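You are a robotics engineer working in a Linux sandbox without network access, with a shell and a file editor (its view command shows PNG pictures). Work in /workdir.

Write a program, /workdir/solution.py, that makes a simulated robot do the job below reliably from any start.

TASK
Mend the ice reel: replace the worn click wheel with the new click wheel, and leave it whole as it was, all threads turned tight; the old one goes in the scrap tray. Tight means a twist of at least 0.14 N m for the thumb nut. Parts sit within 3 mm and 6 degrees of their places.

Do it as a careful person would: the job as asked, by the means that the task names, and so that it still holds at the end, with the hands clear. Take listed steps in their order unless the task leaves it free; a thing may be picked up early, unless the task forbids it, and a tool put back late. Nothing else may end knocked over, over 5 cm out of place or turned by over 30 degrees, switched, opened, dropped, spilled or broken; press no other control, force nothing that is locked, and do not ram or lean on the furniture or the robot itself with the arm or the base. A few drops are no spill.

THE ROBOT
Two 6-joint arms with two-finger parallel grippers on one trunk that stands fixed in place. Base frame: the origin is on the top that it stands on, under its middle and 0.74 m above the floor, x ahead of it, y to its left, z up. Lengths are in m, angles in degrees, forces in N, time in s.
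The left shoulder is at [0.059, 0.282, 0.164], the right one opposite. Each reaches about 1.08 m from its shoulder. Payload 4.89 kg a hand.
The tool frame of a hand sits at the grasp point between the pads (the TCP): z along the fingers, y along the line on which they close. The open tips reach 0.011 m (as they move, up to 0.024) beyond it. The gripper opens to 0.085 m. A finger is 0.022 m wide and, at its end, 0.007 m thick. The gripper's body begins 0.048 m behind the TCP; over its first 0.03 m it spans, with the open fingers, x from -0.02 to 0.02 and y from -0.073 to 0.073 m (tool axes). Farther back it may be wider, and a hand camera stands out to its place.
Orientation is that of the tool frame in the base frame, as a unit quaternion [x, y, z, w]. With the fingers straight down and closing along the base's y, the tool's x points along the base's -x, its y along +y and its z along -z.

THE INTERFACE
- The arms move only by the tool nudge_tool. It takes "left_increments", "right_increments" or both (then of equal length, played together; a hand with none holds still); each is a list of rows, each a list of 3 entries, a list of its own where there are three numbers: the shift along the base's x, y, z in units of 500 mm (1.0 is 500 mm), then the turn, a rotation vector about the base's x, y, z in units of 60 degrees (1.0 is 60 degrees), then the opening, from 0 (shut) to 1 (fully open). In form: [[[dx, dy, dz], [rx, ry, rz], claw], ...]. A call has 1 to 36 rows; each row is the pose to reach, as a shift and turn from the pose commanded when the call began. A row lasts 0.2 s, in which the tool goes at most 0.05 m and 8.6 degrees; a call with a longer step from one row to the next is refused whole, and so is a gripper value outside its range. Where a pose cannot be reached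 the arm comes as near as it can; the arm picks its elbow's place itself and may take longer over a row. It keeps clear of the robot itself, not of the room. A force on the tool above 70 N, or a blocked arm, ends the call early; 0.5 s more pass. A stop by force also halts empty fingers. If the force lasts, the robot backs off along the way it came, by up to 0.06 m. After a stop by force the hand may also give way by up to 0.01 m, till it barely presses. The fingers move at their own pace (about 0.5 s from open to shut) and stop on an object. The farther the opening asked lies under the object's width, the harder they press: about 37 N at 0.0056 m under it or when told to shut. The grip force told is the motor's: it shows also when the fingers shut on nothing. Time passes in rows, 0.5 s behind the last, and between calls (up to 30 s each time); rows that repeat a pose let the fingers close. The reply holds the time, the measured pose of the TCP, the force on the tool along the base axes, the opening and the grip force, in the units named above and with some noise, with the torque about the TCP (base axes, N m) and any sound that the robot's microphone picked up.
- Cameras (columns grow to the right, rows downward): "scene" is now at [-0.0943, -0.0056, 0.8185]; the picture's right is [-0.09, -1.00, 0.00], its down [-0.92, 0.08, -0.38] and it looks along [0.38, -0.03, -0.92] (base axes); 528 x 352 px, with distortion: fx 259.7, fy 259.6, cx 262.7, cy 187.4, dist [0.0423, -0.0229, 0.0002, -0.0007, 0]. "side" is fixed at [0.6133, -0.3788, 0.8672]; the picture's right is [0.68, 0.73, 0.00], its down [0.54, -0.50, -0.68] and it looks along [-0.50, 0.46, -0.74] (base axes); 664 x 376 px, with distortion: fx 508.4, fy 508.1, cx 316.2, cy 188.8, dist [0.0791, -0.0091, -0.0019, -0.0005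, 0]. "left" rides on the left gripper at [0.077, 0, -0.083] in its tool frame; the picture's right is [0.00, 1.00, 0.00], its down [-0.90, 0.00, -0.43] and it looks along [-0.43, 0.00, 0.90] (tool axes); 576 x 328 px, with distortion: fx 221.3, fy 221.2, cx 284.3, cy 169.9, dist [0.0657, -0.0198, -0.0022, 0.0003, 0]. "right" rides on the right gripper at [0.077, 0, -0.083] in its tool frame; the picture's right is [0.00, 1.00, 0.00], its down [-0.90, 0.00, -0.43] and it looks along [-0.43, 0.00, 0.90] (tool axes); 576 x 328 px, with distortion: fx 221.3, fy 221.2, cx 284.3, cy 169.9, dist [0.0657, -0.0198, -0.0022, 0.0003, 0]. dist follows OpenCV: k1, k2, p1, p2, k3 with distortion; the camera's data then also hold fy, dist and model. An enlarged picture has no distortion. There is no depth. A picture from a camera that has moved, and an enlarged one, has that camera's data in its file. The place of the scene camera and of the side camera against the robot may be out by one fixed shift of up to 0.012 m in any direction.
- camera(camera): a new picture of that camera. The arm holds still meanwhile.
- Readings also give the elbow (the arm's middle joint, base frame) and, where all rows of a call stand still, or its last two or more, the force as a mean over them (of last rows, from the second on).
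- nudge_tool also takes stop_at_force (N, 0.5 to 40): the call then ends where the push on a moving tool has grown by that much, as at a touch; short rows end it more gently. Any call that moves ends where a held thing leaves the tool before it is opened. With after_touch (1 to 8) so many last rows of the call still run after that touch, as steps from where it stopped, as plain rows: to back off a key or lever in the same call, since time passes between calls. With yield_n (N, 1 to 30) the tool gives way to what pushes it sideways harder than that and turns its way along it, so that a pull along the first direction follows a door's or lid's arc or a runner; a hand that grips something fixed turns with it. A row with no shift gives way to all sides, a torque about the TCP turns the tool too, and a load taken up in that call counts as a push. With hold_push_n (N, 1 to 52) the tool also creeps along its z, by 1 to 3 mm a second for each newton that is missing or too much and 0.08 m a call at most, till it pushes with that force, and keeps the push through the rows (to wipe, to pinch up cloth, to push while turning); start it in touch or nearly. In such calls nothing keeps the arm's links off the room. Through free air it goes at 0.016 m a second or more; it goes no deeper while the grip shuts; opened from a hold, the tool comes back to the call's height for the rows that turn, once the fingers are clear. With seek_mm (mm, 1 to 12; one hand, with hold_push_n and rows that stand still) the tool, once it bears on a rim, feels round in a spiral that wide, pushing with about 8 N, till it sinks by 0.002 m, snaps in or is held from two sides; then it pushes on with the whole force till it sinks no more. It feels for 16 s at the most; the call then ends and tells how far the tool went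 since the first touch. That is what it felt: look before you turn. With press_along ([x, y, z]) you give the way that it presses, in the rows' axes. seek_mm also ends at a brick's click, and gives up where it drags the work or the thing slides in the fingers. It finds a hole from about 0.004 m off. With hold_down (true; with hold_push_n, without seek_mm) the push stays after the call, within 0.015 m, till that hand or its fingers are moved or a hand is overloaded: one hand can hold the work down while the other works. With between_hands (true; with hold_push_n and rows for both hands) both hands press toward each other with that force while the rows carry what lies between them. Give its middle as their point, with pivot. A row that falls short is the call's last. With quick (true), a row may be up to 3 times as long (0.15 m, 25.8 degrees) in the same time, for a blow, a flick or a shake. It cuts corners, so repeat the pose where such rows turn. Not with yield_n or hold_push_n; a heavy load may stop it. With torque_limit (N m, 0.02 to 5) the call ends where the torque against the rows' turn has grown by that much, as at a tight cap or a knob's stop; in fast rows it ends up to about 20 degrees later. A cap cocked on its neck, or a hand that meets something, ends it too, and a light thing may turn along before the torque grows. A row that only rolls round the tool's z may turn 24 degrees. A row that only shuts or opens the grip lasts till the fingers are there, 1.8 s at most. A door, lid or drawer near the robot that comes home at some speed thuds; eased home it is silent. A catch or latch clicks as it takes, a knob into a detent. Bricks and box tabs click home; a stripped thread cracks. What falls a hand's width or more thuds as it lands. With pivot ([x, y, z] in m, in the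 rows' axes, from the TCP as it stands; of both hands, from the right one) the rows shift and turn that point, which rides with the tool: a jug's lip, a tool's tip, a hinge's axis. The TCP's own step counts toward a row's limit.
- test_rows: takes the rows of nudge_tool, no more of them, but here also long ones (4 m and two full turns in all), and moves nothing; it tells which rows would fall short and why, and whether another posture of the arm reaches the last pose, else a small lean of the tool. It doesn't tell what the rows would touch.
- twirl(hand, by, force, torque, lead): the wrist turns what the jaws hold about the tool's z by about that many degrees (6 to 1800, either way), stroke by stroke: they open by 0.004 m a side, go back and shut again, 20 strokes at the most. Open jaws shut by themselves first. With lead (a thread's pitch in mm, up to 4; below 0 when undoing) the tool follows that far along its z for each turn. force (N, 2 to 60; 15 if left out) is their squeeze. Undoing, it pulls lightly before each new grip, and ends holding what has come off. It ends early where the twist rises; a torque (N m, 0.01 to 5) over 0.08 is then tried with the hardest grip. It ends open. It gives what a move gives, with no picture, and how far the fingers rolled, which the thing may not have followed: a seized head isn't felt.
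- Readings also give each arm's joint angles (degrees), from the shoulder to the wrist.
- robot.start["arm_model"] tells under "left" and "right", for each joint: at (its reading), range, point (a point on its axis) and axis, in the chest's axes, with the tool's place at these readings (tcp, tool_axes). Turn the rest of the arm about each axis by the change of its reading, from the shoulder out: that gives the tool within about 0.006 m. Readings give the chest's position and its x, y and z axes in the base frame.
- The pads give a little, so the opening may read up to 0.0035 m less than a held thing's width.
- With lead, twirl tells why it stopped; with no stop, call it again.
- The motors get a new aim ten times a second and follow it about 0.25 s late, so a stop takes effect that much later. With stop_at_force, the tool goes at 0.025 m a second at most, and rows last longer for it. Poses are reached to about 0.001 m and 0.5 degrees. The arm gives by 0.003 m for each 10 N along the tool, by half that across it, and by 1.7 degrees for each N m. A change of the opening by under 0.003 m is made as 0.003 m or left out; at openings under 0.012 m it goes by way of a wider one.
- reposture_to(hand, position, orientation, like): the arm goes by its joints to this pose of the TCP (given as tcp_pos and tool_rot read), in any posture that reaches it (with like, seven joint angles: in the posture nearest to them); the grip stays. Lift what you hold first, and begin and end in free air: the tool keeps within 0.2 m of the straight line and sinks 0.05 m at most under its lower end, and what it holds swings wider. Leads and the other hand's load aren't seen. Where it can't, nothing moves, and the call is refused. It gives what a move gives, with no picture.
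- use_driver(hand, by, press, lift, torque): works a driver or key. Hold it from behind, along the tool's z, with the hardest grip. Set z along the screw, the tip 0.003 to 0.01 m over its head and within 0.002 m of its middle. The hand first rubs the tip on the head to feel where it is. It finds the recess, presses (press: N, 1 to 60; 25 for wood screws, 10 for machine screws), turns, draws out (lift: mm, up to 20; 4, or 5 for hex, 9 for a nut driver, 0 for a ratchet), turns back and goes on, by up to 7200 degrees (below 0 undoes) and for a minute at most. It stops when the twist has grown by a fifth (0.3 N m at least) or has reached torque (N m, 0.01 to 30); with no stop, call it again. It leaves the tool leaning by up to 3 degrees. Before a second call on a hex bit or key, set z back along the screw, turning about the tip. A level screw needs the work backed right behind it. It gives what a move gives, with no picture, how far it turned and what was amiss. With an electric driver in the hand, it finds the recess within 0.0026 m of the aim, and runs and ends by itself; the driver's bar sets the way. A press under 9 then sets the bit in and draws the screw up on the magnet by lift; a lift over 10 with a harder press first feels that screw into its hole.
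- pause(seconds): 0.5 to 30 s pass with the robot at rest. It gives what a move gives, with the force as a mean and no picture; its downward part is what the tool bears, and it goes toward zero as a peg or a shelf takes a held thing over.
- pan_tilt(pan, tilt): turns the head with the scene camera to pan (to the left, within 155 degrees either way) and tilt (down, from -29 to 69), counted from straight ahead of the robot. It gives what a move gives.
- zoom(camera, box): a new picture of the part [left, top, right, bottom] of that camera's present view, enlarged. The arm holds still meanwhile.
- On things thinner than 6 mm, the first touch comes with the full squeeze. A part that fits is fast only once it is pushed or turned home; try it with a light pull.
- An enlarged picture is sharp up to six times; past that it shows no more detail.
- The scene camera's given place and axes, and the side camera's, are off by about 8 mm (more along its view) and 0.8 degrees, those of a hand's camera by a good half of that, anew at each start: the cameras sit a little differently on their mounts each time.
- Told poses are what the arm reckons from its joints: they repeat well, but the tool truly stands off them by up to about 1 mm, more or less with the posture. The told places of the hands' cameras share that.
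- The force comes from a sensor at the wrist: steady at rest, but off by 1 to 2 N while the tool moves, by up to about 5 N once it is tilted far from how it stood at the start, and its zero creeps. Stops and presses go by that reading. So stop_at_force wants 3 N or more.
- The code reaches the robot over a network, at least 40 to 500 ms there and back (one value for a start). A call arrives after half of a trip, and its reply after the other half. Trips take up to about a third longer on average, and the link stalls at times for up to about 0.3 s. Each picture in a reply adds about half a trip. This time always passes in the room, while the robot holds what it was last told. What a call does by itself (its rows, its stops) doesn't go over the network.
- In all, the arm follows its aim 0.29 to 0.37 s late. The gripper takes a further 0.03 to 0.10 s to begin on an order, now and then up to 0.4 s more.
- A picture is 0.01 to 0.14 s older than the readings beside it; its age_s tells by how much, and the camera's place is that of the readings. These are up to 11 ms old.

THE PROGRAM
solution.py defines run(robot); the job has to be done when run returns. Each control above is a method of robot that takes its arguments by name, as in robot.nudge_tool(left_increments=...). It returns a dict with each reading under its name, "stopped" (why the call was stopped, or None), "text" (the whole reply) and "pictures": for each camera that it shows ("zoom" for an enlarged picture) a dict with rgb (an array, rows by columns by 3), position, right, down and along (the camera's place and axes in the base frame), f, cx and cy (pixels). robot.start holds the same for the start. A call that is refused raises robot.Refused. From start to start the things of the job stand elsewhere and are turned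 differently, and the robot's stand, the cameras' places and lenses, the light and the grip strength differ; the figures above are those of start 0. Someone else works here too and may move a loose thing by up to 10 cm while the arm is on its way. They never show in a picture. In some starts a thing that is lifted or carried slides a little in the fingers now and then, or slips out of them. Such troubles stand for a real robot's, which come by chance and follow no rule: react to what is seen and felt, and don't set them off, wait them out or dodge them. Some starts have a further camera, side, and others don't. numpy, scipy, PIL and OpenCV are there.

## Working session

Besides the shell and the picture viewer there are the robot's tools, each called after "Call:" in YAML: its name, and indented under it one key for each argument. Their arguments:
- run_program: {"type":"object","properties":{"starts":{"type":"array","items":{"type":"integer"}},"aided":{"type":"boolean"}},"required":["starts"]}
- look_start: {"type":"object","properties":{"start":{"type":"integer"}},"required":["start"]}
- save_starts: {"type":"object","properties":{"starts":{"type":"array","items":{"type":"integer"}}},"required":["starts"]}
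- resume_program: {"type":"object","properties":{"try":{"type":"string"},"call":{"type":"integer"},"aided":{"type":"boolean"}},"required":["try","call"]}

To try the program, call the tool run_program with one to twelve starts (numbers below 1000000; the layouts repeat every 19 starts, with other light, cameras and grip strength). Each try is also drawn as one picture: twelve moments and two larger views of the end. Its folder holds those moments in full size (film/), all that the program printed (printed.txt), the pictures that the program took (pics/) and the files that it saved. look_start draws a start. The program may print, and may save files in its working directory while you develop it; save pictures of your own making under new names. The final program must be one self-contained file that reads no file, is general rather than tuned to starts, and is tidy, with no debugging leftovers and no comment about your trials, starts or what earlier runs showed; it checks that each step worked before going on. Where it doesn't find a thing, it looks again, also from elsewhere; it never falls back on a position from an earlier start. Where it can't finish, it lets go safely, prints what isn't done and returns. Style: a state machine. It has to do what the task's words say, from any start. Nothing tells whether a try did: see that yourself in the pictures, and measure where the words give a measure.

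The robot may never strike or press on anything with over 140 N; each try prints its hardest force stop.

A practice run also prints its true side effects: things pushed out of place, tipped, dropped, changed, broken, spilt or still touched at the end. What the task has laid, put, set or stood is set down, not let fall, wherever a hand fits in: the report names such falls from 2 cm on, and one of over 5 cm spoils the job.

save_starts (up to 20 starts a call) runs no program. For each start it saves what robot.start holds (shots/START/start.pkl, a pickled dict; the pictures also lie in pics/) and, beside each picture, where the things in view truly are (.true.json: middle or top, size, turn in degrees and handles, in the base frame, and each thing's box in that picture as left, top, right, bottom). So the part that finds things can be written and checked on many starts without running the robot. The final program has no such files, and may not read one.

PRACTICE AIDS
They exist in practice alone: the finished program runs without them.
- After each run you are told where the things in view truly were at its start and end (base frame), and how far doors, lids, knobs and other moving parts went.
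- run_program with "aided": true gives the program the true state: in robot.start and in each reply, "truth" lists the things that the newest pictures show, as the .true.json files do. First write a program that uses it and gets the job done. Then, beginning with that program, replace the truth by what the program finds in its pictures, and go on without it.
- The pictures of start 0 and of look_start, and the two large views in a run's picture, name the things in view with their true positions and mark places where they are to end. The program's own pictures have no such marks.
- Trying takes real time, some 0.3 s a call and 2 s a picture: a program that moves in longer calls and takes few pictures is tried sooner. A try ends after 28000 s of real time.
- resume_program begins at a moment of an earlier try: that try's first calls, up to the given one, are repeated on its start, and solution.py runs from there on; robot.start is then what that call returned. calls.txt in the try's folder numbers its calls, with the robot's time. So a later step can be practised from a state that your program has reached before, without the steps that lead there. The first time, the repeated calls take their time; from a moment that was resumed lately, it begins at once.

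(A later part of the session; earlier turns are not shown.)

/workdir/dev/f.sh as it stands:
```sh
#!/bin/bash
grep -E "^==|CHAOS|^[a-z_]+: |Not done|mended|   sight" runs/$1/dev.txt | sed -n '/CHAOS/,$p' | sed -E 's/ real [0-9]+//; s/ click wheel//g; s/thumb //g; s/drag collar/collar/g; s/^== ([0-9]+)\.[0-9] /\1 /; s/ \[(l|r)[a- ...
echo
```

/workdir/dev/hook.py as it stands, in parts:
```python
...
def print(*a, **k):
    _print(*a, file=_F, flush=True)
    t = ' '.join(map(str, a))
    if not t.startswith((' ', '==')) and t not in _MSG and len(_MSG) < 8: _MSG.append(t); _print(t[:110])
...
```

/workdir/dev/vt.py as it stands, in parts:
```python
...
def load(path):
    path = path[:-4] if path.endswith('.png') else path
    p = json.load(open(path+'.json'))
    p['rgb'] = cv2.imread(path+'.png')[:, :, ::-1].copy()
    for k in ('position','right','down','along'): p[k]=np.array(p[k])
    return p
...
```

```bash
cd /workdir && sed -n 325,402p src/e_job.py; for s in 6104 6102 6111 6116; do echo == $s; dev/f.sh 027_start$s | tail -60; done
```

```text
            return State.GIVE_UP
        if self.arm is None:
            self.employ(self.arms[0])
        if self.room.rod is not None and any(arm.axis is None for arm in self.arms):
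            return State.CALIBRATE
        if self.room.rod is None or self.room.tray is None or self.new.foot is None:
            return State.SURVEY
        if not self.steps:
            return State.INSPECT
        self.part, self.goal = self.steps[0]
        if self.part.place is Place.UNKNOWN:
            return State.LOCATE
        if self.part is self.nut and self.part.place is Place.SPINDLE:
            return State.TIGHTEN if self.goal is Place.SPINDLE else State.UNSCREW
        return State.GRASP

    def survey(self):
        """Finds the leaflet and the rod; with a calibrated camera, the tray and new wheel too."""
        room, calibrated = self.room, self.arm.axis is not None
        leaflet = rod = None
        for _ in self.lookouts():
            if leaflet is None:
                leaflet = find_leaflet(self.arm.look())
                room.leaflet = room.leaflet if leaflet is None else leaflet
            view = self.look_round()
            rod = find_rod(view) if rod is None else rod
            if calibrated and room.tray is None:
                room.tray = find_tray(view)
            if calibrated and self.new.foot is None:
                self.scan(self.new, view)
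            if rod is None or room.leaflet is None:
                continue
            if not calibrated:
                room.rod = rod
                for part in (self.nut, self.collar, self.spool, self.worn):
                    part.foot, part.place = at_height(rod, part.seat), Place.SPINDLE
                return State.NEXT_STEP
            if room.tray is not None and self.new.foot is not None:
                room.rod[2] = rod[2]
                return State.NEXT_STEP
        self.tries += TRIES // 3
        raise Trouble("not all of the reel, its leaflet, the new wheel and the tray were found")

    def calibrate(self):
        """Sights the spool from all sides, for a camera's mount, the spindle and the knob."""
        self.employ(next(arm for arm in self.arms if arm.axis is None))
        arm, spool = self.arm, self.spool
        sightings, knobs = [], []
        for turn, aside, z in ROUND_THE_SPOOL:
            yaw = arm.azimuth(spool.foot) + turn
            pose = arm.posed(at_height(spool.foot + aside * heading(yaw + 90), z), yaw)
            if self.planner.clearance(arm, pose, FULL_OPENING) <= 0:
                continue
            if sightings:
                arm.move(pose)
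            else:
                self.travel(pose)
            view = self.close_up(spool, spool.foot, 0.022)
            right, down, along = view.axes
            freedoms = slides(0.024 * right, 0.024 * down, 0.03 * along)
            fit = fit_part(view, spool, spool.foot, freedoms)
            if fit.match > GOOD_MATCH:
                sightings.append((view.picture, view.axes @ (fit.foot - view.position)))
                view.hide(drum(fit.foot + spool.height * UP, 0.015, 0.027))     # collar and nut
                knobs.append(knob_heading(view, fit.foot))
        if len(sightings) < 5:
            raise Trouble("the spool was not seen from enough sides")
        mount, axis, misfit = solve_mount(sightings, spool.foot)
        if misfit > 0.0004:
            raise Trouble("the sightings of the spool do not agree")
        knobs = np.array([knob for knob in knobs if knob is not None])
        if not len(knobs):
            raise Trouble("the crank knob was not seen")
        spool.spin = spool.home_spin = consensus(knobs, 3.0)
        arm.mount, arm.axis = mount, axis
        self.room.rod[:2] = axis[:2]
        for part in (self.nut, self.collar, spool, self.worn):
            part.foot[:2] = axis[:2]
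== 6104
CHAOS upset nut x2 at [0.3351 0.1052 0.    ] yaw -70;361 locate nut/l;  SFT tilt 0 spin -70 (163.0, 180);373 grasp collar/l;386 lift collar/l;CHAOS upset collar x1 at [0.4247 0.2104 0.    ] yaw 10;417 locate collar/l;  SFT tilt 0 spin 100 (-80.0, 90);472 grasp spool/l;486 lift spool/l;489 set_aside spool/l;  SFT tilt 0 spin -89 (-87.0, 0);500 grasp worn/l;515 lift worn/l;519 scrap worn/l;  SFT tilt 0 spin 0 (-89.0, 0);550 grasp new/l;  SFT tilt 0 spin 0 (142.0, 0);564 lift new/l;CHAOS upset new x1 at [0.3356 0.1955 0.    ] yaw 20;596 locate new/l;  STT tilt 90 spin 21 (110.0, 90);742 grasp new/l;  STT tilt 90 spin 20 (110.0, 90);765 lift new/l;767 turn_over new/l;  STT tilt 0 spin 9 (175.0, 0);795 grasp new/l;  STT tilt 0 spin 9 (175.0, 0);809 lift new/l;811 fit new/l;835 grasp spool/l;  SFT tilt 0 spin -89 (-87.0, 0);850 lift spool/l;CHAOS upset spool x2 at [0.1999 0.0897 0.    ] yaw -120;897 locate spool/l;  SFT tilt 165 spin 101 (98.0, 166);908 grasp spool/l;  STT tilt 165 spin 101 (98.0, 166);931 lift spool/l;934 turn_over spool/l;  STT tilt 0 spin -107 (-105.0, 0);976 grasp spool/l;  STT tilt 0 spin -107 (-105.0, 0);992 lift spool/l;994 fit spool/l;1016 grasp collar/l;  STT tilt 90 spin 10 (-80.0, 90);1025 grasp collar/l;  STT tilt 90 spin 11 (-80.0, 90);1041 lift collar/l;1044 turn_over collar/l;turn_over: a move ended early (stopped in row 7 (left hand): the held thing left the tool;;1064 recover collar/l;1069 locate collar/l;  SFT tilt 0 spin -109 (110.0, 180);1085 grasp collar/l;  STT tilt 0 spin -109 (110.0, 180);1101 lift collar/l;1103 fit collar/l;1121 turn_spool collar/l;1121 grasp nut/l;  STT tilt 0 spin -70 (163.0, 180);1137 lift nut/l;1139 start_thread nut/l;start_thread: the nut does not take its thread;1210 recover nut/l;1213 set_aside nut/l;  SFT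 tilt 0 spin -100 (132.0, 180);1225 grasp nut/l;  SFT tilt 0 spin -100 (132.0, 180);1239 lift nut/l;1241 start_thread nut/l;1266 tighten nut/l;1536 unscrew nut/l;1552 lift nut/l;1553 start_thread nut/l;1627 turn_over nut/l;  STT tilt 0 spin -261 (-56.0, 0);1669 grasp nut/l;  STT tilt 0 spin -261 (-56.0, 0);1683 lift nut/l;1686 start_thread nut/l;1705 tighten nut/l;1877 inspect /l;  SFT tilt 0 spin 0 (-89.0, 0);The reel is mended, and its nut is tight with 0.21 N m.;== end pictures 129;
== 6102
CHAOS upset nut x2 at [ 0.2145 -0.105   0.    ] yaw -70;370 locate nut/l;  SFT tilt 0 spin -70 (163.0, 180);380 grasp collar/l;393 lift collar/l;395 set_aside collar/l;  SFT tilt 0 spin 30 (-60.0, 0);406 grasp spool/l;417 lift spool/l;420 set_aside spool/l;  SFT tilt 0 spin -76 (-75.0, 0);432 grasp worn/l;453 lift worn/l;457 scrap worn/l;  SFT tilt 0 spin 46 (-44.0, 0);487 grasp new/l;  SFT tilt 0 spin 0 (33.0, 0);501 lift new/l;504 fit new/l;528 grasp spool/l;  SFT tilt 0 spin -77 (-75.0, 0);542 lift spool/l;fit: a move ended early (stopped in row 20 (left hand): the held thing left the tool; the ;550 recover spool/l;555 locate spool/l;  SFT tilt 0 spin 49 (48.0, 0);563 grasp spool/l;  STT tilt 0 spin 50 (48.0, 0);579 lift spool/l;581 fit spool/l;606 grasp collar/l;  SFT tilt 0 spin 30 (-60.0, 0);620 lift collar/l;623 fit collar/l;647 turn_spool collar/l;647 grasp nut/l;  STT tilt 0 spin -70 (163.0, 180);661 lift nut/l;663 start_thread nut/l;start_thread: the nut does not take its thread;746 recover nut/l;749 set_aside nut/l;  SFT tilt 0 spin -70 (161.0, 180);761 grasp nut/l;  SFT tilt 0 spin -70 (161.0, 180);775 lift nut/l;778 start_thread nut/l;864 turn_over nut/l;  STT tilt 0 spin -85 (-83.0, 0);907 grasp nut/l;  STT tilt 0 spin -85 (-83.0, 0);921 lift nut/l;923 start_thread nut/l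;949 tighten nut/l;1136 inspect /l;  SFT tilt 0 spin 46 (-44.0, 0);The reel is mended, and its nut is tight with 0.21 N m.;== end pictures 61;
== 6111
CHAOS upset spool x2 at [0.3804 0.2403 0.    ] yaw 30;426 locate spool/l;  SFT tilt 166 spin -95 (-84.0, 166);434 grasp spool/l;  STT tilt 166 spin -82 (-84.0, 166);458 lift spool/l;460 turn_over spool/l;  STT tilt 0 spin 143 (142.0, 0);504 grasp worn/l;523 lift worn/l;527 scrap worn/l;  SFT tilt 0 spin -77 (-167.0, 0);551 grasp new/l;  SFT tilt 0 spin 0 (109.0, 0);565 lift new/l;567 fit new/l;591 grasp spool/l;  STT tilt 0 spin 143 (142.0, 0);605 lift spool/l;607 fit spool/l;631 grasp collar/l;  STT tilt 0 spin 60 (-42.0, 0);648 lift collar/l;650 fit collar/l;680 turn_spool collar/l;695 grasp nut/l;  SFT tilt 0 spin -60 (-96.0, 0);708 lift nut/l;CHAOS upset nut x2 at [ 0.2153 -0.0306  0.    ] yaw -60;754 locate nut/l;  SFT tilt 0 spin -60 true None;764 grasp nut/l;  STT tilt 0 spin -60 true None;779 lift nut/l;781 start_thread nut/l;855 turn_over nut/l;  STT tilt 0 spin -60 (-81.0, 0);898 grasp nut/l;  STT tilt 0 spin -60 (-81.0, 0);911 lift nut/l;914 start_thread nut/l;936 tighten nut/l;1124 inspect /l;  SFT tilt 0 spin -77 (-167.0, 0);The reel is mended, and its nut is tight with 0.22 N m.;== end pictures 61;
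== 6116
CHAOS upset nut x2 at [ 0.4401 -0.06    0.    ] yaw -90;366 locate nut/l;  SFT tilt 0 spin -90 (124.0, 180);376 grasp collar/l;389 lift collar/l;391 set_aside collar/l;  SFT tilt 0 spin 30 (-60.0, 0);402 grasp spool/l;413 lift spool/l;416 set_aside spool/l;  SFT tilt 0 spin -107 (-105.0, 0);428 grasp worn/l;448 lift worn/l;452 scrap worn/l;  SFT tilt 0 spin 45 (-45.0, 0);473 grasp new/l;  SFT tilt 0 spin 0 (70.0, 0);487 lift new/l;489 fit new/l;513 grasp spool/l;  SFT tilt 0 spin -107 (-105.0, 0);527 lift spool/l;CHAOS upset spool x2 at [ 0.44   -0.2104  0.    ] yaw -120;573 locate spool/l;  SFT tilt 165 spin 108 (97.0, 166);586 grasp spool/l;  STT tilt 166 spin 109 (97.0, 166);605 lift spool/l;607 turn_over spool/l;  STT tilt 0 spin -49 (-48.0, 0);651 grasp spool/l;  STT tilt 0 spin -49 (-48.0, 0);665 lift spool/l;667 fit spool/l;686 grasp collar/l;  SFT tilt 0 spin 30 (-60.0, 0);grasp: the fingers did not shut on the collar;701 recover collar/l;707 locate collar/l;  SFT tilt 0 spin 30 (-55.0, 0);718 grasp collar/l;  SFT tilt 0 spin 30 (-55.0, 0);733 lift collar/l;735 fit collar/l;758 turn_spool collar/l;758 grasp nut/l;  STT tilt 0 spin -90 (124.0, 180);771 lift nut/l;773 start_thread nut/l;start_thread: the nut does not take its thread;851 recover nut/l;854 set_aside nut/l;  SFT tilt 0 spin -90 true None;866 grasp nut/l;  SFT tilt 0 spin -90 true None;880 lift nut/l;882 start_thread nut/l;960 turn_over nut/l;  STT tilt 0 spin -105 (-42.0, 0);1002 grasp nut/l;  STT tilt 0 spin -105 (-42.0, 0);1016 lift nut/l;1018 start_thread nut/l;1039 tighten nut/l;1217 inspect /l;  SFT tilt 0 spin 45 (-45.0, 0);The reel is mended, and its nut is tight with 0.21 N m.;== end pictures 66;
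```

```bash
cd /workdir && cat src/c_arm.py; cat dev/hook.py; cat dev/chaos5.py; cat dev/f.sh
```

```text
# ------------------------------------------------------------------------------------------------
# The arms
# ------------------------------------------------------------------------------------------------

FULL_OPENING = 0.085
ROW_SHIFT, ROW_TURN, ROW_TIME = 0.5, 60.0, 0.2      # units of a row, and its duration
UPPER_ARM, FOREARM, WRIST_OFFSET, WRIST_ASIDE, HAND_LENGTH = 0.425, 0.392, 0.1, 0.134, 0.242
YAW_RANGE = 160.0                                   # about the direction in which the arm points
FELL_SHORT = "the arm fell short"
CAMERA_PLACE = np.array([0.077, 0.0, -0.083])
CAMERA_AXES = np.array([[0, 1, 0], [-0.9025, 0, -0.4307], [-0.4307, 0, 0.9025]])


def chain(start, end, radius, count):
    return np.column_stack([np.linspace(start, end, count), np.full(count, radius)])


def sphere_gap(some, others):
    apart = np.linalg.norm(some[:, None, :3] - others[:, :3], axis=-1)
    return (apart - some[:, None, 3] - others[:, 3]).min()


class Arm:
    """One arm with its gripper and its hand camera."""

    def __init__(self, robot, readings, side):
        self.robot, self.readings, self.side = robot, readings, side
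        self.handed = 1 if side == "right" else -1
        self.shoulder = np.add(readings["chest position"], readings["arm_model"][side]["point"][0])
        self.lens = robot.start["pictures"][side]
        self.mount = np.zeros(6)            # how the camera really sits on the hand
        self.axis = None                    # where this arm finds the spindle
        self.opening = FULL_OPENING
        self.pose = self.aim = None         # the pose last asked for, and its rotation
        self.take_stock()

    # Readings

    def read(self, name):
        return np.array(self.readings[f"{self.side}_{name}"], float)

    @property
    def tcp(self):
        return self.read("tcp_pos")

    @property
    def width(self):
        return float(self.read("grip_width"))

    @property
    def rotation(self):
        return Rotation.from_quat(self.read("tool_rot"))

    def call(self, control, **arguments):
        reply = getattr(self.robot, control)(**arguments)
        self.readings.update(reply)
        return reply

    def astray(self, distance, angle):
        return (np.linalg.norm(self.tcp - self.pose[:3]) > distance
                or (self.rotation * self.aim.inv()).magnitude() > np.radians(angle))

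    def take_stock(self):
        """Takes the measured pose as the one asked for, after a call that ended on its own."""
        yaw, lean, _ = (self.rotation * FINGERS_DOWN.inv()).as_euler("ZYX", degrees=True)
        joints = self.read("joint angles")
        by_joints = self.handed * (joints[0] - joints[6])
        self.pose = np.array([*self.tcp, by_joints + wrap(yaw - by_joints), lean])
        self.aim = self.rotation

    # Kinematics

    def azimuth(self, point):
        """The direction in which the arm points with its wrist over that point."""
        out = point[:2] - self.shoulder[:2]
        aside = min(WRIST_ASIDE / np.linalg.norm(out), 1.0)
        return bearing(out) - self.handed * np.degrees(np.arcsin(aside))

    def posed(self, point, yaw, lean=0.0):
        """The pose at that point, with the yaw counted so that the wrist is nearest its middle."""
        azimuth = self.azimuth(point)
        return np.array([*point, azimuth + wrap(yaw - azimuth), lean])

    def swung(self, azimuth, reach, z):
        """The pose with the arm pointing that way, and the wrist in its middle."""
        out = reach * heading(azimuth) + self.handed * WRIST_ASIDE * heading(azimuth + 90)
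        return np.array([*(self.shoulder + out)[:2], z, azimuth, 0.0])

    def links(self, pose):
        """Spheres of the arm's near links, forearm and wrist at a pose; None if out of reach."""
        along = attitude(pose).apply(UP)
        wrist = pose[:3] - HAND_LENGTH * along
        azimuth = self.azimuth(wrist)
        ahead, left = heading(azimuth), heading(azimuth + 90)
        roll_axis = np.cross(along, left)
        knee = wrist - WRIST_OFFSET * roll_axis / np.linalg.norm(roll_axis)
        reach, rise = (knee - self.shoulder) @ ahead, knee[2] - self.shoulder[2]
        span = np.hypot(reach, rise)
        if (reach < 0.02 or not 0.135 < span < UPPER_ARM + FOREARM - 0.012
                or abs(pose[3] - azimuth) > YAW_RANGE + 5):
            return None
        lift = np.arctan2(rise, reach) + np.arccos(
            (UPPER_ARM ** 2 + span ** 2 - FOREARM ** 2) / (2 * UPPER_ARM * span))
        elbow = self.shoulder + UPPER_ARM * (np.cos(lift) * ahead + np.sin(lift) * UP)
        aside = self.handed * WRIST_ASIDE * left
        near = np.vstack([chain(self.shoulder * [1, 1, 0], self.shoulder, 0.068, 4),
                          chain(self.shoulder, self.shoulder + 1.2 * aside, 0.068, 4),
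                          chain(self.shoulder + aside, elbow + aside, 0.058, 9),
                          chain(elbow, elbow + 1.2 * aside, 0.064, 4)])
        far = np.vstack([chain(knee - 1.1 * aside, knee, 0.046, 4), chain(knee, wrist, 0.046, 3),
                         chain(wrist - 0.02 * along, wrist + 0.09 * along, 0.044, 4)])
        return near, chain(elbow, knee - aside, 0.046, 9), far

    # Moving

    def steps(self, waypoints, stride, turn):
        """Poses from the present one through the waypoints, no farther apart than asked."""
        poses, last = [], self.pose
        for pose in waypoints:
            change = pose - last
            count = max(np.linalg.norm(change[:3]) / stride, np.linalg.norm(change[3:]) / turn)
            count = max(int(np.ceil(count - 1e-9)), 1)
            poses += [last + change * (k + 1) / count for k in range(count)]
            last = pose
        return poses

    def rows(self, poses):
        rows, last = [], np.zeros(3)
        for pose in poses:
            turn = (attitude(pose) * self.aim.inv()).as_rotvec(degrees=True)
            other_way = turn * (1 - 360 / max(np.linalg.norm(turn), 1e-9))
            last = min(turn, other_way, key=lambda t: np.linalg.norm(t - last))
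            rows.append([((pose[:3] - self.pose[:3]) / ROW_SHIFT).tolist(),
                         (last / ROW_TURN).tolist(), self.opening / FULL_OPENING])
        return {f"{self.side}_increments": rows}

    def can_follow(self, waypoints):
        reply = self.robot.test_rows(**self.rows(self.steps(waypoints, 0.15, 45.0)))
        return "would fall short" not in reply["text"]

    def play(self, poses, **options):
        """Plays poses as rows. Gives why that ended early, or None."""
        while poses:
            batch, poses = poses[:20], poses[20:]
            start = self.pose
            reply = self.call("nudge_tool", **self.rows(batch), **options)
            self.pose, self.aim = batch[-1], attitude(batch[-1])
            upright = np.allclose(np.delete(np.array(batch) - start, 2, axis=1), 0)
            if reply["stopped"] or self.astray(0.006, 4.0):
                if upright and np.linalg.norm((self.tcp - self.pose[:3])[:2]) < 0.001:
                    self.pose = at_height(self.pose, self.tcp[2])
                else:
                    self.take_stock()
                return reply["stopped"] or FELL_SHORT
        return None

    def move(self, *waypoints, speed=0.2):
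        """Moves through free air."""
        poses = self.steps(waypoints, speed * ROW_TIME, 8.0)
        stopped = self.play(poses + poses[-1:])
        if stopped:
            raise Trouble(f"a move ended early ({stopped})")
        if self.astray(0.0013, 0.8):
            self.take_stock()

    def feel(self, z, speed, force=5.0):
        """Moves straight up or down to a height; tells whether a touch ended that."""
        poses = self.steps([at_height(self.pose, z)], speed * ROW_TIME, 8.0)
        return self.play(poses, stop_at_force=force) not in (None, FELL_SHORT)

    def land(self, z, beyond, speed):
        """Feels down to where a touch is expected, slowly at the end; tells whether one came."""
        return self.feel(z + 0.004, speed, force=7.0) or self.feel(z - beyond, 0.005)

    def rise(self, z, speed=0.1):
        self.move(at_height(self.pose, max(self.pose[2], z)), speed=speed)

    def swing(self, inward, reach, z):
        """Rises, and swings round at that reach until it points so far toward the other arm."""
        self.take_stock()
        if self.pose[2] < z - 0.06:         # as far as the arm reaches
            self.play(self.steps([at_height(self.pose, z - 0.06)], 0.04, 8.0))
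        azimuths = np.linspace(self.azimuth(self.pose), self.handed * inward, 12)
        self.move(*[self.swung(azimuth, reach, z) for azimuth in azimuths], speed=0.24)

    def wriggle(self, force, reach_mm):
        """Pushes down, feels round for the way in, and backs off till it is out of touch."""
        self.play([self.pose] * 2, hold_push_n=force, seek_mm=reach_mm)
        self.take_stock()
        self.feel(self.pose[2] + 0.002, 0.01, force=15.0)

    def settle(self):
        """Takes out what is left between the pose asked for and the measured one."""
        wanted = self.pose
        for _ in range(4):
            miss = wanted[:3] - self.tcp
            if np.linalg.norm(miss[:2]) < 0.00035:
                return
            self.pose = wanted - np.append(0.7 * miss, [0, 0])
            self.move(wanted)

    def set_opening(self, opening):
        """Opens or shuts the fingers, and gives the width at which they end."""
        self.opening = min(opening, FULL_OPENING)
        self.play([self.pose] * 5)
        return self.width

    def twirl(self, **arguments):
        reply = self.call("twirl", hand=self.side, **arguments)
        self.take_stock()
        gripping = self.read("finger_force") > 5
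        self.opening = 0.0 if gripping else self.width
        return reply

    # Seeing

    def from_tool(self, points):
        return self.tcp + self.rotation.apply(points)

    def to_tool(self, points):
        return self.rotation.inv().apply(points - self.tcp)

    def look(self, point=None, half=0.0):
        """The hand camera's whole view, or that of so many metres round a point, enlarged."""
        right, down, along = self.rotation.apply(CAMERA_AXES)
        place = dict(position=self.from_tool(CAMERA_PLACE), right=right, down=down, along=along)
        if point is None:
            picture = self.robot.camera(camera=self.side)["pictures"][self.side]
        else:
            whole = View(self.lens | place, self.mount)
            size = np.array(self.lens["rgb"].shape[1::-1])
            span = min(max(half * whole.scale(point), 28), size[1] // 2) * size / size[1]
            middle = np.clip(whole.pixels(point), span, size - span)
            box = [int(round(v)) for v in (*(middle - span), *(middle + span))]
            picture = self.robot.zoom(camera=self.side, box=box)["pictures"]["zoom"]
        picture = picture | place
        view = View(picture, self.mount)
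        for block in finger_blocks(self.width):
            view.hide(self.from_tool(block))
        return view


# ------------------------------------------------------------------------------------------------
# What stands on the table
# ------------------------------------------------------------------------------------------------

class Room:
    """The things that an arm has to keep clear of. All count as solid down to the table."""

    def __init__(self, parts):
        self.parts = parts
        self.rod = self.leaflet = self.tray = None      # each (x, y, yaw) once found
        self.bumps = []                                 # places where something unseen was met

    def blank_distance(self, points):
        return box_distance(local(points, self.rod), (0.0, -0.004, 0), (0.220, 0.004, 0.038))

    def distance(self, points, but=None, under_blank=False):
        """How far each point lies from the nearest thing, leaving out one part."""
        def step(centre, radius, top):
            """Like a post, but the fingers are meant to pass close over its top."""
            gap = post_distance(points, centre, radius, top)
            return np.where(points[:, 2] < top, gap, np.maximum(gap, 0.02))

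        gaps = [box_distance(points, (-0.10, -0.05, 0), (0.085, 0.05, 0.135)),      # camera post
                box_distance(points, (-0.12, -0.025, 0), (0.025, 0.025, 0.9))]
        gaps += [post_distance(points, bump, 0.03, 0.035) for bump in self.bumps]
        if self.rod is not None:
            p = local(points, self.rod)
            gaps += [box_distance(p, (-0.156, -0.033, 0), (0.081, 0.033, 0.013)),   # board
                     box_distance(p, (-0.176, -0.015, 0), (-0.035, 0.015, 0.042)),  # handle
                     box_distance(p, (0.0, -0.015, 0), (0.055, 0.015, 0.036)),      # reel seat
                     box_distance(p, (0.019, -0.002, 0), (0.031, 0.002, 0.05)),     # pawl
                     post_distance(points, self.rod, 0.004, SPINDLE_TOP),
                     step(self.rod, 0.032, 0.042)]                                  # reel back
            if not under_blank:
                gaps.append(self.blank_distance(points))
        if self.leaflet is not None:
            p = local(points, self.leaflet)
            normal = np.array([-LEAFLET_HEIGHT, 0, LEAFLET_HALF_DEPTH + LEAFLET_RIDGE])
            face = (p + [LEAFLET_HALF_DEPTH, 0, 0]) @ normal / np.linalg.norm(normal)
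            corner = np.array([LEAFLET_HALF_DEPTH, LEAFLET_HALF_WIDTH, LEAFLET_HEIGHT])
            gaps.append(np.maximum(face, box_distance(p, -corner, corner)) - 0.006)
        if self.tray is not None:
            p = local(points, self.tray)
            hollow = (TRAY_HALF - TRAY_WALL - np.abs(p[:, :2])).min(axis=1)
            block = box_distance(p, (*-TRAY_HALF, 0), (*TRAY_HALF, TRAY_RIM))
            gaps.append(np.maximum(block, hollow) - 0.002)
        for part in self.parts:
            if part is but or part.place in (Place.HAND, Place.UNKNOWN):
                continue
            top = part.foot[2] + part.height
            if part.place is Place.SPINDLE:
                gaps.append(step(part.foot, part.radius, top))
            else:
                gaps.append(post_distance(points, part.foot, part.radius, top))
            if part.name == "spool":
                knob = part.foot + KNOB_ORBIT * heading(part.spin)
                gaps.append(post_distance(points, knob, KNOB.radius + 0.002, top + KNOB.height))
        return np.min(gaps, axis=0)

    def in_tray(self, point):
        return self.tray is not None and np.all(np.abs(local(point, self.tray)[:2]) < TRAY_HALF)

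# ---- development logging only ----
import pickle as _pk, time as _tm, traceback as _tb
_LOG = []
_F = open('dev.txt', 'w'); _print = print; _MSG = []
def print(*a, **k):
    _print(*a, file=_F, flush=True)
    t = ' '.join(map(str, a))
    if not t.startswith((' ', '==')) and t not in _MSG and len(_MSG) < 8: _MSG.append(t); _print(t[:110])
_S = {'n': 0, 'truth': None, 'clock': 0, 'job': None}
np.set_printoptions(precision=4, suppress=True, linewidth=200)
_NAMES = {'thumb nut':'thumb nut','drag collar':'drag collar','spool':'reel spool','worn click wheel':'worn click wheel','new click wheel':'new click wheel'}
def _true(name):
    for t in _S['truth'] or []:
        if t['name'] == _NAMES.get(name, name) and ('centre' in t or name == 'scrap tray'):
            return (t.get('centre', t.get('top')), t['yaw'], t.get('tilt'))
class _Spy:
    def __init__(s, r): s._r = r; s.start = r.start; s.Refused = r.Refused
    def __getattr__(s, name):
        f = getattr(s._r, name)
        def g(**k):
            r = f(**k)
            if 'truth' in r and r['pictures']: _S['truth'] = r['truth']
            if 'clock' in r: _S['clock'] = r['clock']
            if 'left_tcp_pos' in r:
                _S['prev'] = _S.get('last'); _S['last'] = {k_: v for k_, v in r.items() if k_.startswith(('left_', 'right_'))}
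            for p in r['pictures'].values():
                _S['n'] += 1; p['n'] = _S['n']
                _LOG.append(dict(fn='pic', n=p['n'], side=k.get('camera'), told={a: p[a] for a in ('position', 'right', 'down', 'along')}, last=_S['last'], prev=_S['prev'], truth=_S['truth'], state=_S.get('state')))
            extra = ' | '.join(l for l in r['text'].split('\n') if not l.startswith(('left_','right_','chest','head','clock','left joints','right joints')))
            side = 'left' if 'left_increments' in k or k.get('hand') == 'left' else 'right'
            opts = {a: b for a, b in k.items() if not a.endswith('increments')}
            if name == 'test_rows':
                if 'short' in extra: print('      test_rows', extra[:150])
            elif name not in ('camera', 'zoom', 'pause'):
                if extra or opts or _S.get('verbose'):
                    print(f"      {_S['clock']} {name} {opts} p {r[side+'_tcp_pos']} F {r[side+'_ft_force']} Tz {r[side+'_torque'][2]} w {r[side+'_grip_width']} :", extra.replace('the force on the tool changed by as much as was asked; the commanded pose now lies on the row\'s line, as far along as the tool got', 'touch')[:260])
            return r
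        return g
def _wrapfn(name, show):
    f = globals()[name]
    def g(view, *a, **k):
        r = f(view, *a, **k)
        a2 = [x.name if isinstance(x, Part) else (x if np.size(x) < 40 else None) for x in a]
        rr = (r.foot, r.axis, r.spin, r.match) if isinstance(r, Fit) else r
        part = next((x for x in a if isinstance(x, Part)), None)
        _LOG.append(dict(fn=name, n=view.picture.get('n'), pos=view.position, axes=view.axes, a=a2, k=k, r=rr, truth=_S['truth'], state=_S.get('state')))
        if show: print(f"    {name} #{view.picture.get('n')}", show(r, part))
        return r
    globals()[name] = g
_wrapfn('fit_part', lambda r, p: f"{p.name} mid {r.foot+r.axis*p.height/2} tilt {r.tilt:.1f} spin {r.spin:.1f} m {r.match:.2f} true {_true(p.name)}")
_wrapfn('has_tone', lambda r, p: f"{p.name} {r}")
_wrapfn('spot_discs', None)
_wrapfn('find_tray', lambda r, p: f"{r} true {_true('scrap tray')}")
_wrapfn('find_leaflet', lambda r, p: f"{r} true {_true('reel leaflet')}")
_wrapfn('find_rod', lambda r, p: r)
_wrapfn('knob_heading', lambda r, p: f"{r} true {_true('spool')}")
_sm = solve_mount
def solve_mount(*a):
    r = _sm(*a); print('    mount', r[0], 'axis', r[1], f'misfit {r[2]*1000:.2f}'); return r
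def _wrapstate(name):
    f = getattr(Job, name)
    def g(self):
        _S['state'] = name; _S['verbose'] = name == 'tighten'
        if name != 'next_step': print(f"== {_S['clock']} {name} {self.steps[0][0].name if self.steps else ''} [{self.arm.side if self.arm else ''}] real {_tm.time()-_S['t0']:.0f}")
        return f(self)
    setattr(Job, name, g)
for _s in State:
    if _s is not State.DONE: _wrapstate(_s.name.lower())
_ap = Job.approach
def _approach(self, ranked, above, *a):
    r = _ap(self, ranked, above, *a); print('    approach', self.arm.side, r, 'of', len(ranked), f'merit {ranked[0][0]:.4f}'); return r
Job.approach = _approach
_ch = Job.check_hold
def _check(self, *a, **k):
    before = self.held.copy(); r = _ch(self, *a, **k); _LOG.append(dict(fn='hold', part=self.part.name, before=before, after=self.held.copy(), tcp=self.arm.tcp, rot=self.arm.rotation.as_quat(), axis=self.arm.axis, true=_true(self.part.name), fits=[e['r'] for e in _LOG if e['fn']=='fit_part'][-1:])); print('    hold mm', np.round(before*1000,1), '->', np.round(self.held*1000,1), 'w', self.arm.read('grip_width')); return r
Job.check_hold = _check
_ml = Arm.look
def _look(self, *a, **k):
    v = _ml(self, *a, **k); _LOG.append(dict(fn='view', n=v.picture['n'], pos=v.position, axes=v.axes, mount=self.mount.copy(), hidden=np.packbits(v.hidden))); return v
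Arm.look = _look
def run(robot):
    _S['t0'] = _tm.time(); _S['truth'] = robot.start.get('truth')
    try:
        Job(_Spy(robot)).run()
    finally:
        print('== end real', round(_tm.time()-_S['t0']), 'pictures', _S['n'])
        _pk.dump(_LOG, open('log.pkl', 'wb'))
# practice only: stand parts on edge / upside down (or drop them askew), and let the program recover
def _stroke(self, spot, yaw, tilt, goal):
    arm, part = self.arm, self.part
    first, last = FULL_LEANS
    self.release()
    arm.move(*[tipping(arm, part, spot, yaw, l, tilt) for l in np.linspace(arm.pose[4], first, 5)], speed=0.05)
    self.take(spot)
    arm.move(*[tipping(arm, part, spot + 0.02 * UP, yaw, l, tilt + l - first) for l in np.linspace(first, last + 8, 5)], speed=0.05)
    arm.feel(tipping(arm, part, spot, yaw, last + 8, goal)[2] - 0.012, 0.008)
    self.held = arm.to_tool(spot)
def _upset(self, quarter):
    arm, part, rng = self.arm, self.part, _S['rng']
    r = self.planner.free_poses(arm, part, self.held, arm.pose[4], True)
    r = [r[i] for i in rng.permutation(len(r))]
    pose = self.approach(r, 0.04, FULL_LEANS); arm.land(pose[2], 0.015, 0.025)
    spot, yaw = at_height(arm.from_tool(self.held), 0.0), pose[3]
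    for k in range(quarter): _stroke(self, spot, yaw, 90 * k, 90 * k + 90)
    self.let_go(); arm.move(arm.posed(at_height(spot, TRAVEL), yaw), speed=0.1)
    print(f'CHAOS upset {part.name} x{quarter} at {spot} yaw {yaw:.0f}')
    part.slipped = True; part.foot = part.foot + rng.normal(size=3) * [0.02, 0.02, 0]
_sa = Job.set_aside; _fit = Job.fit; _st = Job.start_thread; _sc = Job.scrap; _DONE = set()
def _chaos(self, orig):
    part = self.part
    rng = _S.setdefault('rng', np.random.default_rng(int(self.robot.start['pictures']['scene']['rgb'].sum()) % 2**31))
    if part.name in _DONE or part.tilt or (part is not self.spool and rng.random() < (0.5 if part is self.nut else 0.9)): return orig(self)
    if part is self.spool and orig is _sa and rng.random() < 0.5: return orig(self)
    _DONE.add(part.name)
    _upset(self, 1 + (part in (self.spool, self.nut) and rng.random() < (0.85 if part is self.spool else 0.6)))
    return State.NEXT_STEP
Job.set_aside = lambda self: _chaos(self, _sa)
Job.fit = lambda self: _chaos(self, _fit)
Job.start_thread = lambda self: _chaos(self, _st)
Job.scrap = lambda self: _chaos(self, _sc)
_si = Job.sight
def _sight(self, part, near, within, on_edge=False):
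    r = _si(self, part, near, within, on_edge)
    if r or on_edge: print(f'   sight {part.name} edge={on_edge} -> {r} foot {part.foot} tilt {part.tilt} spin {part.spin:.0f} true {_true(part.name)}')
    return r
Job.sight = _sight
#!/bin/bash
grep -E "^==|CHAOS|^[a-z_]+: |Not done|mended|   sight" runs/$1/dev.txt | sed -n '/CHAOS/,$p' | sed -E 's/ real [0-9]+//; s/ click wheel//g; s/thumb //g; s/drag collar/collar/g; s/^== ([0-9]+)\.[0-9] /\1 /; s/ \[(l|r)[a-z]+\]/\/\1/; s/   sight [a-z]+ edge=(.)[a-z]+ -> (.)[a-z]+ foot \[[^]]*\]/  S\1\2/; s/true \(\[[^]]*\], /(/' | cut -c1-90 | tr '\n' ';' | fold -w 4000
echo
```

```bash
cd /workdir && cat > dev/spin_trace.py <<'E'
import pickle,sys
for run in sys.argv[1:]:
    L=pickle.load(open(f'runs/{run}/log.pkl','rb'))
    last=None; out=[]
    for e in L:
        if e['fn']=='pic' and e.get('truth'):
            for t in e['truth']:
                if t['name']=='reel spool' and 'centre' in t:
                    v=(round(t['yaw']), round(t['centre'][2],3))
                    if v!=last: out.append(f"#{e['n']} {e['state']} {v}")
                    last=v
    print(run, '; '.join(out))
E
python3 dev/spin_trace.py 027_start6102 027_start6104 027_start6111 027_start6116 026_start6101; grep -n "knob_heading" runs/027_start6104/dev.txt | tail -5; grep -n "knob_heading" runs/027_start6102/dev.txt | tail -4
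```

```text
027_start6102 #1 survey (-90, 0.069); #27 set_aside (-75, 0.017); #36 locate (48, 0.017); #40 fit (-92, 0.129); #41 fit (-93, 0.069); #48 start_thread (-94, 0.069); #50 set_aside (-96, 0.069); #53 start_thread (-97, 0.069); #54 start_thread (-98, 0.069); #55 turn_over (-100, 0.069)
027_start6104 #1 survey (-90, 0.069); #41 set_aside (-87, 0.017); #94 locate (98, 0.012); #98 turn_over (-105, 0.017); #100 fit (-88, 0.129); #101 fit (-88, 0.069); #113 start_thread (-89, 0.069); #114 start_thread (-90, 0.069); #115 set_aside (-92, 0.069); #118 tighten (-93, 0.069); #119 unscrew (-78, 0.069); #121 start_thread (-76, 0.069); #122 start_thread (-72, 0.069); #123 turn_over (-67, 0.069)
027_start6111 #1 survey (-90, 0.069); #27 locate (-84, 0.012); #31 turn_over (142, 0.017); #40 fit (-92, 0.129); #41 fit (-92, 0.069); #46 turn_spool (-90, 0.069); #53 start_thread (-92, 0.069); #54 start_thread (-95, 0.069); #55 turn_over (-96, 0.069)
027_start6116 #1 survey (-90, 0.069); #27 set_aside (-105, 0.017); #35 locate (97, 0.012); #39 turn_over (-48, 0.017); #41 fit (-90, 0.129); #42 fit (-90, 0.069); #53 start_thread (-92, 0.069); #54 start_thread (-93, 0.069); #57 start_thread (-94, 0.069); #58 start_thread (-95, 0.069)
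026_start6101 #1 survey (-90, 0.069); #137 set_aside (-111, 0.017); #145 locate (-110, 0.017); #153 locate (-180, 0.028); #197 turn_over (-47, 0.012); #199 turn_over (160, 0.017); #201 fit (-91, 0.129); #202 fit (-91, 0.069); #226 fit (-90, 0.069); #230 start_thread (-91, 0.069); #231 start_thread (-92, 0.069); #235 start_thread (-94, 0.069); #236 start_thread (-95, 0.069); #239 start_thread (-96, 0.069); #240 start_thread (-97, 0.069); #244 start_thread (-98, 0.069); #245 start_thread (-99, 0.069); #251 start_thread (-100, 0.069); #261 start_thread (-101, 0.069); #267 set_aside (-102, 0.069); #275 start_thread (-103, 0.069)
308:    knob_heading #93 -88.66732356043505 true ([0.2, 0.09, 0.017], -87.0, 0)
371:    knob_heading #98 -106.79844866832207 true ([0.201, 0.089, 0.017], -105.0, 0)
380:    knob_heading #99 -107.22613057257722 true ([0.201, 0.089, 0.017], -105.0, 0)
395:    knob_heading #101 -89.50326627986986 true ([0.28, -0.13, 0.069], -88.0, 0)
449:    knob_heading #110 -88.5531175946399 true ([0.28, -0.13, 0.069], -88.0, 0)
177:    knob_heading #38 48.68543463306126 true ([0.457, 0.153, 0.017], 48.0, 0)
186:    knob_heading #39 49.54939491653645 true ([0.457, 0.153, 0.017], 48.0, 0)
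201:    knob_heading #41 -92.04991800890083 true ([0.33, -0.03, 0.069], -93.0, 0)
227:    knob_heading #45 -92.93692333964327 true ([0.33, -0.03, 0.069], -93.0, 0)
```

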